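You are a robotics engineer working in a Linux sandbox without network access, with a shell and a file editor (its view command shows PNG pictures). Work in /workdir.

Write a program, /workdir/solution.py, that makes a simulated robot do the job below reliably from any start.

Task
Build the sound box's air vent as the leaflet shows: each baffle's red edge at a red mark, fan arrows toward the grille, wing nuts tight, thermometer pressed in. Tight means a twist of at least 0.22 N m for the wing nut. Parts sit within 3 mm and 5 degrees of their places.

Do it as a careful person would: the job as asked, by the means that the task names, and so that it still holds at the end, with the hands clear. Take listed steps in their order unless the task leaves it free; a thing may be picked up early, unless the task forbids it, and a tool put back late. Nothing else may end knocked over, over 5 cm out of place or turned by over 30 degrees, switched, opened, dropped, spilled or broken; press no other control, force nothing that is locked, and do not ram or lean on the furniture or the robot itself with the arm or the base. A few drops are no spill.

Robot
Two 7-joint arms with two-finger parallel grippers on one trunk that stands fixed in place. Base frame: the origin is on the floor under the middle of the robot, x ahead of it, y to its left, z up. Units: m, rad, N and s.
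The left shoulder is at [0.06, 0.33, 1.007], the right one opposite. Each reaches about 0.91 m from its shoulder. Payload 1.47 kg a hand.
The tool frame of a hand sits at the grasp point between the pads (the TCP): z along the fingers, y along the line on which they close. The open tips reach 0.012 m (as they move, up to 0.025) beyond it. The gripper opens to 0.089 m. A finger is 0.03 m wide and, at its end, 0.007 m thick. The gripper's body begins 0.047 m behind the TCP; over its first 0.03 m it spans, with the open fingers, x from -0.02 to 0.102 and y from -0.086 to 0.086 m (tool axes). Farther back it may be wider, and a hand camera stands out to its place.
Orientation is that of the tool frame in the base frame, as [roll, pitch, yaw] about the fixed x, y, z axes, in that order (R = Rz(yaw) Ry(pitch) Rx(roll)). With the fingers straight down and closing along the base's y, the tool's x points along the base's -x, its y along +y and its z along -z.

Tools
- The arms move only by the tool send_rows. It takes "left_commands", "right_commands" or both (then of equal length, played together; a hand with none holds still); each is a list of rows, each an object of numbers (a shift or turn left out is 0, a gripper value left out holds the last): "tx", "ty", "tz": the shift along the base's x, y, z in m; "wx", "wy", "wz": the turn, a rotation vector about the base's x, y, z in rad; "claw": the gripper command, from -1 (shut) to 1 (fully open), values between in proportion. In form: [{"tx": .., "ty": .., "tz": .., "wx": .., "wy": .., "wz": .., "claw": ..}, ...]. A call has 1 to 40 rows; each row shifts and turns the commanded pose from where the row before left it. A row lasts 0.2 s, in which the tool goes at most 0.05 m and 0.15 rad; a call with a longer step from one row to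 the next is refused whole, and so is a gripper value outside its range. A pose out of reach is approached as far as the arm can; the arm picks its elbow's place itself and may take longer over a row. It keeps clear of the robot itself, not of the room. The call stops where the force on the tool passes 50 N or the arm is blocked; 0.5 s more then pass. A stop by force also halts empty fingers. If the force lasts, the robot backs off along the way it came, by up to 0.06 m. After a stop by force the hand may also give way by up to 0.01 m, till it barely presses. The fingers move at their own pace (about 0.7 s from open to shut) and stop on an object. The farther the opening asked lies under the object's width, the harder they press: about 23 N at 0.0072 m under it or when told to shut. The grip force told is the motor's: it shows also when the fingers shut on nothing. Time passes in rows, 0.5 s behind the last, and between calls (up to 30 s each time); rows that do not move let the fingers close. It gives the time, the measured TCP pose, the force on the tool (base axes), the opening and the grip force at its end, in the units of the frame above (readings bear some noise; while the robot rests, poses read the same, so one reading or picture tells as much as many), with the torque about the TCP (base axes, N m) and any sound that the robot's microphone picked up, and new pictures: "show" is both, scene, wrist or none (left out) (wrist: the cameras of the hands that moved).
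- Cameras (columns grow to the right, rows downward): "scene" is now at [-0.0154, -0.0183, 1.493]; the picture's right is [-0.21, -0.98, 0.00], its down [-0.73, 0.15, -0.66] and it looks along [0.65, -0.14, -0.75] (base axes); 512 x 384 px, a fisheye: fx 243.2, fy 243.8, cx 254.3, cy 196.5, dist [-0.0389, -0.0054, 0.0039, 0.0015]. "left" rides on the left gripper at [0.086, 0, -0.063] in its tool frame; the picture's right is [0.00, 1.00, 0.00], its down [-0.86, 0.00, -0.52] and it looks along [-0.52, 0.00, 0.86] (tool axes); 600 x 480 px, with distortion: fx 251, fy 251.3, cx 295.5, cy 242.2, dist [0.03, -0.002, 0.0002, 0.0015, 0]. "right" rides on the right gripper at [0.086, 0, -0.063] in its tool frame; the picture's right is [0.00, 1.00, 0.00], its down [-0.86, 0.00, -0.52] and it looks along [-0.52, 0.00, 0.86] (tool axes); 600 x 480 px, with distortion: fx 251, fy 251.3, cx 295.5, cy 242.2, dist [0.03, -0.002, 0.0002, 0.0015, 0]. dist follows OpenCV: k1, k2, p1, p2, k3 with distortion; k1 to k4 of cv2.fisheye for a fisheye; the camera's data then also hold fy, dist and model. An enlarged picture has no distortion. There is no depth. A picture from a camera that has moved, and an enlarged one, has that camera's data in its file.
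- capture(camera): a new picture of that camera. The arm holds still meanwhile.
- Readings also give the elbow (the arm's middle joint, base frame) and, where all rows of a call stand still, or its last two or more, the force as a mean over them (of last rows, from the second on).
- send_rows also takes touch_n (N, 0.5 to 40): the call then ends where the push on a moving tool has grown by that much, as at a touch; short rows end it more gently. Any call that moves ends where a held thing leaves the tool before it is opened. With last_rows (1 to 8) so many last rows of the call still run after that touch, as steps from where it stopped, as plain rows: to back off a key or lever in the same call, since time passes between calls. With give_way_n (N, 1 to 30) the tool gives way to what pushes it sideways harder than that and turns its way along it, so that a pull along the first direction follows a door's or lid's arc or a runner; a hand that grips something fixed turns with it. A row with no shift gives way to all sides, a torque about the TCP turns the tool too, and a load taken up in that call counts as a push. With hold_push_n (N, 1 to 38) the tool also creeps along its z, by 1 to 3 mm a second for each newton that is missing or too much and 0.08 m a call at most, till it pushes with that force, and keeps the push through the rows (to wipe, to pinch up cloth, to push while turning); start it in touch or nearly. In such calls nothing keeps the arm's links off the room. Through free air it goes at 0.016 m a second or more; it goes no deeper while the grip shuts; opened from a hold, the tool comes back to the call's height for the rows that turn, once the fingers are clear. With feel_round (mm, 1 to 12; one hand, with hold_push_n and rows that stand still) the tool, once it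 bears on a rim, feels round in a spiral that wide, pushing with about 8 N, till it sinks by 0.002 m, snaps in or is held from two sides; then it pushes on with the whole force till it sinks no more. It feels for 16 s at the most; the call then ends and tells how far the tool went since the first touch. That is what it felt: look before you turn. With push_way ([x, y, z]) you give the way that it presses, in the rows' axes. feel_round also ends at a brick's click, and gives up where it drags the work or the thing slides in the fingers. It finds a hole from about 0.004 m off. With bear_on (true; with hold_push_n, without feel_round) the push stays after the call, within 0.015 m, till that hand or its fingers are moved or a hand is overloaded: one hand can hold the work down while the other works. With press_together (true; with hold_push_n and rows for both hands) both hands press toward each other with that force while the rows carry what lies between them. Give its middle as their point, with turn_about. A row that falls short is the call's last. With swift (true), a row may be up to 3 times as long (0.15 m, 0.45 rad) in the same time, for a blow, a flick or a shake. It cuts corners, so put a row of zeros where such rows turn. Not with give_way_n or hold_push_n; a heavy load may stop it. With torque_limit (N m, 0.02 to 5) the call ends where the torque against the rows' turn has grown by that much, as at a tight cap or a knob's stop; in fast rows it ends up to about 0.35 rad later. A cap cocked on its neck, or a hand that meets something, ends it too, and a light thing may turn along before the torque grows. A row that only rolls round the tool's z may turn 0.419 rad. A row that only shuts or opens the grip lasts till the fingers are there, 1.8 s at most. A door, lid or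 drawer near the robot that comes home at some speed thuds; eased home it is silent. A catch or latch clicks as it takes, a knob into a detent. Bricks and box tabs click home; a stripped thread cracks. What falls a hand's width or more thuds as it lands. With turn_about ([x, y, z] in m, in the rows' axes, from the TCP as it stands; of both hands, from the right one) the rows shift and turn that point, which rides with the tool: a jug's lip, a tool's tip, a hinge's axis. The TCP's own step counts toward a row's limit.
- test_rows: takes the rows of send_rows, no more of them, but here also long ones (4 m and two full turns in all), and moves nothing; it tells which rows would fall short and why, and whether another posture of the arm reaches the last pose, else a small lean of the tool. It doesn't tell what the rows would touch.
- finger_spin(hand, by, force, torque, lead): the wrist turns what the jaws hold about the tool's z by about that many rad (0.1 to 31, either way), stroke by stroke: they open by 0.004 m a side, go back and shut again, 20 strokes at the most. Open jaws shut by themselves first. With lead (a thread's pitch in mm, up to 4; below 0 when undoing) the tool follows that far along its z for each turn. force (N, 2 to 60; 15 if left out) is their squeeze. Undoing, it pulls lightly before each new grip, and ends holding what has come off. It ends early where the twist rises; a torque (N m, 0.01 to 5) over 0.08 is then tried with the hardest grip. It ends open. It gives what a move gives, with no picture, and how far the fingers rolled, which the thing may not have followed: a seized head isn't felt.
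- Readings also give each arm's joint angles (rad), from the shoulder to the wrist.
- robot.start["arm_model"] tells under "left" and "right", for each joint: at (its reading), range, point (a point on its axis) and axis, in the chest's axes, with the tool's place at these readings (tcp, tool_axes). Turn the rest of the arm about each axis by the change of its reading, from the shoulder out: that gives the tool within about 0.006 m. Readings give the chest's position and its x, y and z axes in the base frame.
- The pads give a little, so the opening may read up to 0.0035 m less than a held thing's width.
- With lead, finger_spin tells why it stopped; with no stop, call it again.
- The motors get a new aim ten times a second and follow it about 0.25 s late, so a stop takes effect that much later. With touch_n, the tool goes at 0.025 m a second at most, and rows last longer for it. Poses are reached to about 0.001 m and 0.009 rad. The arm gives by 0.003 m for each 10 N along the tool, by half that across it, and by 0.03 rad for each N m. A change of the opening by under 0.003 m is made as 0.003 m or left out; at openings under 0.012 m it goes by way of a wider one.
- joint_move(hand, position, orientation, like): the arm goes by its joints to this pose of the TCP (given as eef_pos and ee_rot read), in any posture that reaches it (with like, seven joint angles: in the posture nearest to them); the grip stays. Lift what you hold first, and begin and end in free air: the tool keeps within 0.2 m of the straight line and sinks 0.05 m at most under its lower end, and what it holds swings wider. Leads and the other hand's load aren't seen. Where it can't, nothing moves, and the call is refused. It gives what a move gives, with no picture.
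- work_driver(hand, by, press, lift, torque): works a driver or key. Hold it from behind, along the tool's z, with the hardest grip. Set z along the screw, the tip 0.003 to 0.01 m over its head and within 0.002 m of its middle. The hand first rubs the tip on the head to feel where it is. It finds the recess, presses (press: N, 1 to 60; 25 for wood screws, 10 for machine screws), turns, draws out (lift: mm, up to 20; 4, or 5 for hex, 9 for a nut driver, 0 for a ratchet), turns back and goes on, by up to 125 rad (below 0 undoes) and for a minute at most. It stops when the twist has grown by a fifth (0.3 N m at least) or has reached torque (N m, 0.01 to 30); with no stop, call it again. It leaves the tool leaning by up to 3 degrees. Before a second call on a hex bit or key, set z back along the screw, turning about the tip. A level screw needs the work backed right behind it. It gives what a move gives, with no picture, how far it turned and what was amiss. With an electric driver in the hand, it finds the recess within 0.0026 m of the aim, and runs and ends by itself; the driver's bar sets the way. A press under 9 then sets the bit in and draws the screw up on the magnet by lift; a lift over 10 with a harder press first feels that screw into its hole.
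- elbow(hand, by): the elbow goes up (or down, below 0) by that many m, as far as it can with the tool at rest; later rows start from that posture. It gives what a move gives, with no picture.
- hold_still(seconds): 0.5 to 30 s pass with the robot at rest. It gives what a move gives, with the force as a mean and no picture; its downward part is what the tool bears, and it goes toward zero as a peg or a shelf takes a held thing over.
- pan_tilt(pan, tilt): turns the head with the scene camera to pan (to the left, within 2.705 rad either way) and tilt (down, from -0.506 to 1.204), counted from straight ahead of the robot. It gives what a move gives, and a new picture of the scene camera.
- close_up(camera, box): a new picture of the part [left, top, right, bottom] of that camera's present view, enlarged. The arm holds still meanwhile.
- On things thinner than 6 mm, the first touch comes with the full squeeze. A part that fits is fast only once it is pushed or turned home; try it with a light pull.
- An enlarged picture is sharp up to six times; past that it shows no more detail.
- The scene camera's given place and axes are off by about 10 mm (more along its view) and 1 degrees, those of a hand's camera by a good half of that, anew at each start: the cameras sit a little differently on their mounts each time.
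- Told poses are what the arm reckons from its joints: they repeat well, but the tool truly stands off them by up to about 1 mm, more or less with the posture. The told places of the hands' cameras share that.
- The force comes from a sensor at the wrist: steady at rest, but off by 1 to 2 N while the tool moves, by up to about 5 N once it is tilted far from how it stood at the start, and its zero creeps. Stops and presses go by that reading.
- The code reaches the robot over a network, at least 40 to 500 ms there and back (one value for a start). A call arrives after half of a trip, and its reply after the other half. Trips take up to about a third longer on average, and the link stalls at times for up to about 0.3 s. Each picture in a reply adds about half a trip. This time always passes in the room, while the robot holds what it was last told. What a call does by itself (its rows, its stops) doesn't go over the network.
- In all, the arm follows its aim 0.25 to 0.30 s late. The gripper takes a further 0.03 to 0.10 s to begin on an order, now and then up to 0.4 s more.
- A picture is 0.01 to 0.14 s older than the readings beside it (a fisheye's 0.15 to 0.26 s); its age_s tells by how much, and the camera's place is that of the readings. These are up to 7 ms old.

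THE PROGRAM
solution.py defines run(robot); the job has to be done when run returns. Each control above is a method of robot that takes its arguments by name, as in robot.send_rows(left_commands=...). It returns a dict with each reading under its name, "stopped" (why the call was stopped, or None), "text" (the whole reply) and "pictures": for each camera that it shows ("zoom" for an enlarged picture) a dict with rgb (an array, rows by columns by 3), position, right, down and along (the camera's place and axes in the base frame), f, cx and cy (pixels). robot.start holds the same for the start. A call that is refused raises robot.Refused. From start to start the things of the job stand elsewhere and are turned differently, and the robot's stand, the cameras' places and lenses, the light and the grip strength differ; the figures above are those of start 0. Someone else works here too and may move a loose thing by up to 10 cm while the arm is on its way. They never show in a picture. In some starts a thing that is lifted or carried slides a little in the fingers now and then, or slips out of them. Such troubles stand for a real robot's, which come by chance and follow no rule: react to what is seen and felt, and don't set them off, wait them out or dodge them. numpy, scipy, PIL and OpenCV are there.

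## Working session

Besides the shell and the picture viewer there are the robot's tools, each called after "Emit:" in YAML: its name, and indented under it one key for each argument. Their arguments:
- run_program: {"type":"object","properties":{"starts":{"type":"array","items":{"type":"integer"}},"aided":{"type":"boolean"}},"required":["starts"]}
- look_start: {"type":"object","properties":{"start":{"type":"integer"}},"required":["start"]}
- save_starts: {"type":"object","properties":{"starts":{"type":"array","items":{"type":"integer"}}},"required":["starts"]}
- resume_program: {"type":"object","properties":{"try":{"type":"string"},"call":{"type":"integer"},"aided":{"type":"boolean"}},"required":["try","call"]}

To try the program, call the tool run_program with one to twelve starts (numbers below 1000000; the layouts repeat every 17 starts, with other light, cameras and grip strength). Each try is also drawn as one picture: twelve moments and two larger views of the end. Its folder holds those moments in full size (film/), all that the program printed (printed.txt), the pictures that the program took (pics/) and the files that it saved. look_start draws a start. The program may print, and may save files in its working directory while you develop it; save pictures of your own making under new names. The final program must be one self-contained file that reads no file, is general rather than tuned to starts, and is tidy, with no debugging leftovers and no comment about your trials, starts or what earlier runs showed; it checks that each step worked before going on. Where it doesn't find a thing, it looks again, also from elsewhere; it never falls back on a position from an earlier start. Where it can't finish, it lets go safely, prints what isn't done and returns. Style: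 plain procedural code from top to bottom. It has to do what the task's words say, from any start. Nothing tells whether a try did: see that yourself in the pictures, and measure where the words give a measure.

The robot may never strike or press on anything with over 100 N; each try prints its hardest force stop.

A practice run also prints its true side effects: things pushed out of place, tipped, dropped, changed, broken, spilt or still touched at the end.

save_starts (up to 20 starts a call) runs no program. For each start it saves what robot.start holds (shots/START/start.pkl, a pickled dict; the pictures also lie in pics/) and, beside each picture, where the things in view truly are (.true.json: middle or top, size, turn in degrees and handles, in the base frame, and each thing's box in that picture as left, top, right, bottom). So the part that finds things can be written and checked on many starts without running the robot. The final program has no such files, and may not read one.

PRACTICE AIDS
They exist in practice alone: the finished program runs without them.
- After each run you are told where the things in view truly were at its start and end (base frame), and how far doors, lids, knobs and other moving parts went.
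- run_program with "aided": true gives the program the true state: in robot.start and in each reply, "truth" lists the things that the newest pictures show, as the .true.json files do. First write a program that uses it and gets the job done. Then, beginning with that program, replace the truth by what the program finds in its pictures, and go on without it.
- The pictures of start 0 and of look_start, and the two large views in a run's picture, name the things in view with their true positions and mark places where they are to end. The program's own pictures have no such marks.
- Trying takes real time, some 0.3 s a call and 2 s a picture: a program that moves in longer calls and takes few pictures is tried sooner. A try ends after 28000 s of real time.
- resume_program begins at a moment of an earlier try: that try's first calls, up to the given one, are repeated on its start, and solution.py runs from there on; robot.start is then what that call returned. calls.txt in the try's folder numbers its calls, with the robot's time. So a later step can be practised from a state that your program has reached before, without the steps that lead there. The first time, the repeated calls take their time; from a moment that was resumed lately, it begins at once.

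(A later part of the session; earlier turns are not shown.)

Emit:
run_program:
  starts: [1,2,4,5,6,7,9,14]
  aided: true

```text
start 1: the program ran to its end; ended at 4705 s after 2037 calls; force stops 0; side effects: none; picture: runs/039_start1/film.png
truly, at the start (base frame, m): plywood duct middle [0.581, -0.095, 0.79], turned -87.0 degrees; green grille middle [0.408, -0.412, 0.781], turned -89.0 degrees; fan middle [0.357, -0.592, 0.776], turned 136.0 degrees; baffle board middle [0.447, 0.319, 0.781], turned -78.0 degrees; baffle board middle [0.458, 0.271, 0.781], turned -78.0 degrees; baffle board middle [0.468, 0.222, 0.781], turned -78.0 degrees; baffle board middle [0.479, 0.173, 0.781], turned -78.0 degrees; dust filter middle [0.407, -0.352, 0.781], turned -89.0 degrees; duct lid middle [0.352, -0.094, 0.746], turned -91.0 degrees; wing nut middle [0.624, -0.345, 0.799], turned 8.0 degrees; wing nut middle [0.631, -0.399, 0.799], turned 8.0 degrees; dial thermometer middle [0.525, -0.541, 0.742], turned 26.0 degrees; baffle holder middle [0.463, 0.246, 0.741], turned -78.0 degrees; fan holder middle [0.408, -0.417, 0.741], turned -89.0 degrees; wing nut holder middle [0.632, -0.404, 0.762], turned -82.0 degrees
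truly, at the end (base frame, m): plywood duct middle [0.579, -0.095, 0.79], turned -88.0 degrees; baffle board middle [0.447, 0.319, 0.781], turned -78.0 degrees; baffle board middle [0.458, 0.271, 0.781], turned -78.0 degrees; baffle board middle [0.468, 0.222, 0.781], turned -78.0 degrees; baffle board middle [0.479, 0.173, 0.781], turned -78.0 degrees; dust filter middle [0.585, -0.231, 0.786], turned -88.0 degrees; duct lid middle [0.579, -0.096, 0.851], turned -88.0 degrees; wing nut middle [0.584, -0.216, 0.853], turned 92.0 degrees; wing nut middle [0.631, -0.399, 0.799], turned 9.0 degrees; dial thermometer middle [0.525, -0.541, 0.742], turned 26.0 degrees; fan holder middle [0.408, -0.417, 0.741], turned -89.0 degrees
Trouble: the wing nut is not where it was
Trouble: the wing nut could not be taken the right way
Trouble: the wing nut could not be taken the right way
The air vent is built.

start 2: the program ran to its end; ended at 1238 s after 639 calls; force stops 0; side effects: none; picture: runs/039_start2/film.png
truly, at the start (base frame, m): plywood duct middle [0.645, -0.036, 0.79], turned -104.0 degrees; green grille middle [0.522, -0.385, 0.781], turned -95.0 degrees; fan middle [0.516, -0.45, 0.78], turned 85.0 degrees; baffle board middle [0.548, 0.39, 0.781], turned -114.0 degrees; baffle board middle [0.528, 0.344, 0.781], turned -114.0 degrees; baffle board middle [0.508, 0.299, 0.781], turned -114.0 degrees; baffle board middle [0.488, 0.253, 0.781], turned -114.0 degrees; dust filter middle [0.528, -0.326, 0.781], turned -95.0 degrees; duct lid middle [0.435, -0.01, 0.746], turned -90.0 degrees; wing nut middle [0.65, -0.37, 0.799], turned -6.0 degrees; dial thermometer middle [0.8, -0.312, 0.742], turned 174.0 degrees; baffle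 holder middle [0.518, 0.321, 0.741], turned -114.0 degrees
truly, at the end (base frame, m): plywood duct middle [0.645, -0.036, 0.79], turned -104.0 degrees; baffle board middle [0.548, 0.39, 0.781], turned -114.0 degrees; baffle board middle [0.528, 0.344, 0.781], turned -114.0 degrees; baffle board middle [0.508, 0.299, 0.781], turned -114.0 degrees; baffle board middle [0.488, 0.253, 0.781], turned -114.0 degrees; dust filter middle [0.612, -0.168, 0.786], turned -104.0 degrees; duct lid middle [0.644, -0.036, 0.851], turned -104.0 degrees; wing nut middle [0.615, -0.154, 0.853], turned 76.0 degrees; wing nut middle [0.648, -0.37, 0.799], turned -6.0 degrees; dial thermometer middle [0.8, -0.312, 0.742], turned 174.0 degrees; fan holder middle [0.517, -0.39, 0.741], turned -94.0 degrees
The air vent is built.

start 4: the program ran to its end; ended at 1278 s after 627 calls; force stops 0; side effects: none; picture: runs/039_start4/film.png
truly, at the start (base frame, m): plywood duct middle [0.599, 0.008, 0.79], turned -93.0 degrees; green grille middle [0.53, -0.33, 0.781], turned -90.0 degrees; fan middle [0.506, -0.53, 0.776], turned -11.0 degrees; baffle board middle [0.579, 0.445, 0.781], turned -61.0 degrees; baffle board middle [0.603, 0.401, 0.781], turned -61.0 degrees; baffle board middle [0.628, 0.357, 0.781], turned -61.0 degrees; baffle board middle [0.652, 0.313, 0.781], turned -61.0 degrees; dust filter middle [0.53, -0.27, 0.781], turned -90.0 degrees; duct lid middle [0.452, 0.003, 0.746], turned -91.0 degrees; wing nut middle [0.641, -0.266, 0.799], turned 1.0 degrees; wing nut middle [0.641, -0.321, 0.799], turned 1.0 degrees; dial thermometer middle [0.784, -0.374, 0.742], turned 119.0 degrees; baffle holder middle [0.616, 0.379, 0.741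], turned -61.0 degrees; fan holder middle [0.53, -0.335, 0.741], turned -90.0 degrees
truly, at the end (base frame, m): plywood duct middle [0.599, 0.009, 0.79], turned -93.0 degrees; baffle board middle [0.579, 0.445, 0.781], turned -61.0 degrees; baffle board middle [0.603, 0.401, 0.781], turned -61.0 degrees; baffle board middle [0.628, 0.357, 0.781], turned -61.0 degrees; baffle board middle [0.652, 0.313, 0.781], turned -61.0 degrees; dust filter middle [0.593, -0.127, 0.786], turned -92.0 degrees; duct lid middle [0.599, 0.008, 0.851], turned -92.0 degrees; wing nut middle [0.593, -0.112, 0.853], turned 88.0 degrees; wing nut middle [0.646, -0.322, 0.799], turned 3.0 degrees; dial thermometer middle [0.784, -0.374, 0.742], turned 119.0 degrees
The air vent is built.

start 5: the program ran to its end; ended at 2803 s after 1163 calls; force stops 0; side effects: none; picture: runs/039_start5/film.png
truly, at the start (base frame, m): plywood duct middle [0.699, -0.002, 0.79], turned -79.0 degrees; green grille middle [0.574, -0.333, 0.781], turned -93.0 degrees; fan middle [0.641, -0.465, 0.776], turned -102.0 degrees; baffle board middle [0.664, 0.45, 0.781], turned -105.0 degrees; baffle board middle [0.651, 0.402, 0.781], turned -105.0 degrees; baffle board middle [0.638, 0.354, 0.781], turned -105.0 degrees; baffle board middle [0.624, 0.306, 0.781], turned -105.0 degrees; dust filter middle [0.578, -0.273, 0.781], turned -93.0 degrees; duct lid middle [0.493, -0.02, 0.746], turned -88.0 degrees; wing nut middle [0.716, -0.255, 0.799], turned -3.0 degrees; dial thermometer middle [0.886, -0.356, 0.742], turned -79.0 degrees; fan holder middle [0.574, -0.338, 0.741], turned -93.0 degrees; wing nut holder middle [0.713, -0.315, 0.762], turned -93.0 degrees
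truly, at the end (base frame, m): plywood duct middle [0.689, 0.002, 0.79], turned -82.0 degrees; green grille middle [0.684, 0.034, 0.765], turned -172.0 degrees; fan middle [0.674, 0.109, 0.785], turned -82.0 degrees; baffle board middle [0.664, 0.45, 0.781], turned -105.0 degrees; baffle board middle [0.651, 0.402, 0.781], turned -105.0 degrees; baffle board middle [0.638, 0.354, 0.781], turned -105.0 degrees; baffle board middle [0.624, 0.306, 0.781], turned -105.0 degrees; dust filter middle [0.707, -0.133, 0.786], turned -82.0 degrees; duct lid middle [0.493, -0.02, 0.746], turned -88.0 degrees; wing nut middle [0.702, -0.119, 0.748], turned 20.0 degrees; dial thermometer middle [0.886, -0.356, 0.742], turned -79.0 degrees
Trouble: the right arm was stopped: stopped (right hand): the held thing left the tool; the commanded pose is now the measured one
Trouble: the fingers did not close on the grille
Trouble: the fingers did not close on the grille
Trouble: the grille could not be taken the right way
Trouble: the grille could not be taken the right way
Trouble: the grille could not be taken the right way
Trouble: the wing nut is not where it was
Trouble: no hand can bring the wing nut to its place
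Trouble: no hand can bring the wing nut to its place
Trouble: no hand can bring the wing nut to its place
Trouble: the wing nut slipped out of the fingers
Not done: the grille is not in its slot; the lid is not on

start 6: the program ran to its end; ended at 1352 s after 631 calls; force stops 0; side effects: none; picture: runs/039_start6/film.png
truly, at the start (base frame, m): plywood duct middle [0.706, -0.009, 0.79], turned -74.0 degrees; green grille middle [0.544, -0.372, 0.781], turned -91.0 degrees; fan middle [0.666, -0.495, 0.776], turned -45.0 degrees; baffle board middle [0.507, 0.425, 0.781], turned -84.0 degrees; baffle board middle [0.512, 0.375, 0.781], turned -84.0 degrees; baffle board middle [0.518, 0.326, 0.781], turned -84.0 degrees; baffle board middle [0.523, 0.276, 0.781], turned -84.0 degrees; dust filter middle [0.545, -0.312, 0.781], turned -91.0 degrees; duct lid middle [0.496, -0.011, 0.746], turned -93.0 degrees; wing nut middle [0.707, -0.262, 0.799], turned -5.0 degrees; wing nut middle [0.703, -0.317, 0.799], turned -5.0 degrees; dial thermometer middle [0.835, -0.387, 0.742], turned -33.0 degrees; fan holder middle [0.544, -0.377, 0.741], turned -91.0 degrees; wing nut holder middle [0.702, -0.322, 0.762], turned -95.0 degrees; baffle holder middle [0.515, 0.351, 0.741], turned -84.0 degrees
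truly, at the end (base frame, m): plywood duct middle [0.686, -0.018, 0.79], turned -80.0 degrees; baffle board middle [0.507, 0.425, 0.781], turned -84.0 degrees; baffle board middle [0.512, 0.375, 0.781], turned -84.0 degrees; baffle board middle [0.518, 0.326, 0.781], turned -84.0 degrees; baffle board middle [0.523, 0.276, 0.781], turned -84.0 degrees; dust filter middle [0.711, -0.152, 0.786], turned -80.0 degrees; duct lid middle [0.686, -0.019, 0.851], turned -80.0 degrees; wing nut middle [0.709, -0.138, 0.853], turned -170.0 degrees; wing nut middle [0.703, -0.317, 0.799], turned -6.0 degrees; dial thermometer middle [0.835, -0.387, 0.742], turned -33.0 degrees
Trouble: the wing nut is not where it was
The air vent is built.

start 7: the program ran to its end; ended at 1091 s after 517 calls; force stops 0; side effects: none; picture: runs/039_start7/film.png
truly, at the start (base frame, m): plywood duct middle [0.62, -0.136, 0.79], turned -103.0 degrees; green grille middle [0.458, -0.48, 0.781], turned -82.0 degrees; fan middle [0.677, -0.651, 0.776], turned 8.0 degrees; baffle board middle [0.484, 0.281, 0.781], turned -59.0 degrees; baffle board middle [0.51, 0.238, 0.781], turned -59.0 degrees; baffle board middle [0.535, 0.195, 0.781], turned -59.0 degrees; baffle board middle [0.561, 0.152, 0.781], turned -59.0 degrees; dust filter middle [0.45, -0.421, 0.781], turned -82.0 degrees; duct lid middle [0.444, -0.117, 0.746], turned -91.0 degrees; wing nut middle [0.588, -0.41, 0.799], turned 6.0 degrees; wing nut middle [0.594, -0.465, 0.799], turned 6.0 degrees; dial thermometer middle [0.6, -0.525, 0.773], turned -84.0 degrees; baffle holder middle [0.522, 0.217, 0.741], turned -59.0 degrees
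truly, at the end (base frame, m): plywood duct middle [0.62, -0.136, 0.79], turned -103.0 degrees; baffle board middle [0.484, 0.281, 0.781], turned -59.0 degrees; baffle board middle [0.51, 0.238, 0.781], turned -59.0 degrees; baffle board middle [0.535, 0.195, 0.781], turned -59.0 degrees; baffle board middle [0.561, 0.152, 0.781], turned -59.0 degrees; dust filter middle [0.591, -0.269, 0.786], turned -102.0 degrees; duct lid middle [0.62, -0.136, 0.851], turned -103.0 degrees; wing nut middle [0.594, -0.256, 0.853], turned -132.0 degrees; wing nut middle [0.594, -0.465, 0.799], turned 6.0 degrees; dial thermometer middle [0.601, -0.524, 0.773], turned -84.0 degrees; fan holder middle [0.455, -0.487, 0.741], turned -80.0 degrees; wing nut holder middle [0.595, -0.47, 0.762], turned -84.0 degrees
The air vent is built.

start 9: the program ran to its end; ended at 1235 s after 630 calls; force stops 0; side effects: none; picture: runs/039_start9/film.png
truly, at the start (base frame, m): plywood duct middle [0.717, 0.014, 0.79], turned -87.0 degrees; green grille middle [0.631, -0.322, 0.781], turned -89.0 degrees; fan middle [0.53, -0.383, 0.776], turned 156.0 degrees; baffle board middle [0.731, 0.422, 0.781], turned -98.0 degrees; baffle board middle [0.724, 0.372, 0.781], turned -98.0 degrees; baffle board middle [0.716, 0.323, 0.781], turned -98.0 degrees; baffle board middle [0.709, 0.274, 0.781], turned -98.0 degrees; dust filter middle [0.631, -0.262, 0.781], turned -89.0 degrees; duct lid middle [0.549, 0.011, 0.746], turned -88.0 degrees; wing nut middle [0.751, -0.248, 0.799], turned -2.0 degrees; wing nut middle [0.748, -0.303, 0.799], turned -2.0 degrees; dial thermometer middle [0.714, -0.499, 0.742], turned 81.0 degrees; fan holder middle [0.631, -0.327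, 0.741], turned -89.0 degrees; wing nut holder middle [0.748, -0.308, 0.762], turned -92.0 degrees
truly, at the end (base frame, m): plywood duct middle [0.707, 0.014, 0.79], turned -90.0 degrees; green grille middle [0.705, 0.164, 0.786], turned -89.0 degrees; fan middle [0.707, 0.121, 0.785], turned -90.0 degrees; baffle board middle [0.731, 0.422, 0.781], turned -98.0 degrees; baffle board middle [0.724, 0.372, 0.781], turned -98.0 degrees; baffle board middle [0.716, 0.323, 0.781], turned -98.0 degrees; baffle board middle [0.709, 0.274, 0.781], turned -98.0 degrees; dust filter middle [0.708, -0.122, 0.786], turned -89.0 degrees; duct lid middle [0.707, 0.013, 0.851], turned -89.0 degrees; wing nut middle [0.701, -0.27, 0.741], turned -48.0 degrees; wing nut middle [0.71, -0.109, 0.853], turned 1.0 degrees; dial thermometer middle [0.714, -0.499, 0.742], turned 81.0 degrees
Trouble: the wing nut slipped out of the fingers
The air vent is built.

start 14: the program ran to its end; ended at 1164 s after 581 calls; force stops 0; side effects: none; picture: runs/039_start14/film.png
truly, at the start (base frame, m): plywood duct middle [0.642, -0.043, 0.79], turned 79.0 degrees; green grille middle [0.555, -0.377, 0.781], turned -88.0 degrees; fan middle [0.457, -0.508, 0.776], turned 70.0 degrees; baffle board middle [0.603, 0.367, 0.781], turned -91.0 degrees; baffle board middle [0.602, 0.317, 0.781], turned -91.0 degrees; baffle board middle [0.601, 0.267, 0.781], turned -91.0 degrees; baffle board middle [0.601, 0.217, 0.781], turned -91.0 degrees; dust filter middle [0.553, -0.317, 0.781], turned -88.0 degrees; duct lid middle [0.451, -0.03, 0.746], turned 97.0 degrees; wing nut middle [0.692, -0.35, 0.799], turned -6.0 degrees; dial thermometer middle [0.787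, -0.519, 0.769], turned 32.0 degrees; baffle holder middle [0.602, 0.292, 0.741], turned -91.0 degrees; fan holder middle [0.555, -0.382, 0.741], turned -88.0 degrees
truly, at the end (base frame, m): plywood duct middle [0.642, -0.043, 0.79], turned 79.0 degrees; green grille middle [0.613, -0.19, 0.786], turned -101.0 degrees; fan middle [0.623, -0.149, 0.785], turned 79.0 degrees; baffle board middle [0.603, 0.367, 0.781], turned -91.0 degrees; baffle board middle [0.602, 0.317, 0.781], turned -91.0 degrees; baffle board middle [0.601, 0.267, 0.781], turned -91.0 degrees; baffle board middle [0.601, 0.217, 0.781], turned -91.0 degrees; dust filter middle [0.669, 0.091, 0.786], turned -101.0 degrees; duct lid middle [0.643, -0.043, 0.851], turned 79.0 degrees; wing nut middle [0.62, -0.162, 0.853], turned -101.0 degrees; wing nut middle [0.686, -0.405, 0.799], turned -6.0 degrees; dial thermometer middle [0.787, -0.519, 0.769], turned 32.0 degrees
Trouble: the fingers did not close on the wing nut
Trouble: the wing nut is not where it was
The air vent is built.
```

```bash
cd /workdir; ls; ls runs | tail -15; wc -l dev/*.py; cat tools/mk.sh; cat tools/lg.sh
```

```text
__pycache__
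dev
dev_016
dev_029
dev_034
pics
runs
shots
sol_034.py
solution.py
start0
tools
034_start107
034_start108
034_start109
035_start109
036_start56
037_start56
038_start56
039_start1
039_start14
039_start2
039_start4
039_start5
039_start6
039_start7
039_start9
   439 dev/p1_arm.py
   221 dev/p2_shapes.py
    90 dev/p3_see.py
   183 dev/p4_edges.py
   223 dev/p5_colours.py
   185 dev/p6_find.py
   216 dev/p7_grasp.py
   280 dev/p8_handle.py
   246 dev/p9_job.py
    21 dev/x1.py
    44 dev/x2.py
    28 dev/x3.py
    28 dev/x4.py
    37 dev/x5.py
    63 dev/x_base.py
    61 dev/x_log.py
    36 dev/x_nut.py
     5 dev/x_resume.py
  2406 total
#!/bin/bash
cd /workdir; cat dev/p*.py "$@" > solution.py; python3 -m pyflakes solution.py 2>/dev/null | grep -v "redefinition\|imported but" ; python3 -m py_compile solution.py
#!/bin/bash
# lg.sh RUN : short log
grep -v "  \. joint.*  $\|  \. hold\|fit follow.*('s'\|pan_t\|fit anchor" /workdir/runs/$1/log.txt | grep -v "  \. send_ . *(.*  $" | sed 's/stopped in row//; s/the force on the tool changed.*as the tool got/force/' | cut -c1-${2:-200}
```

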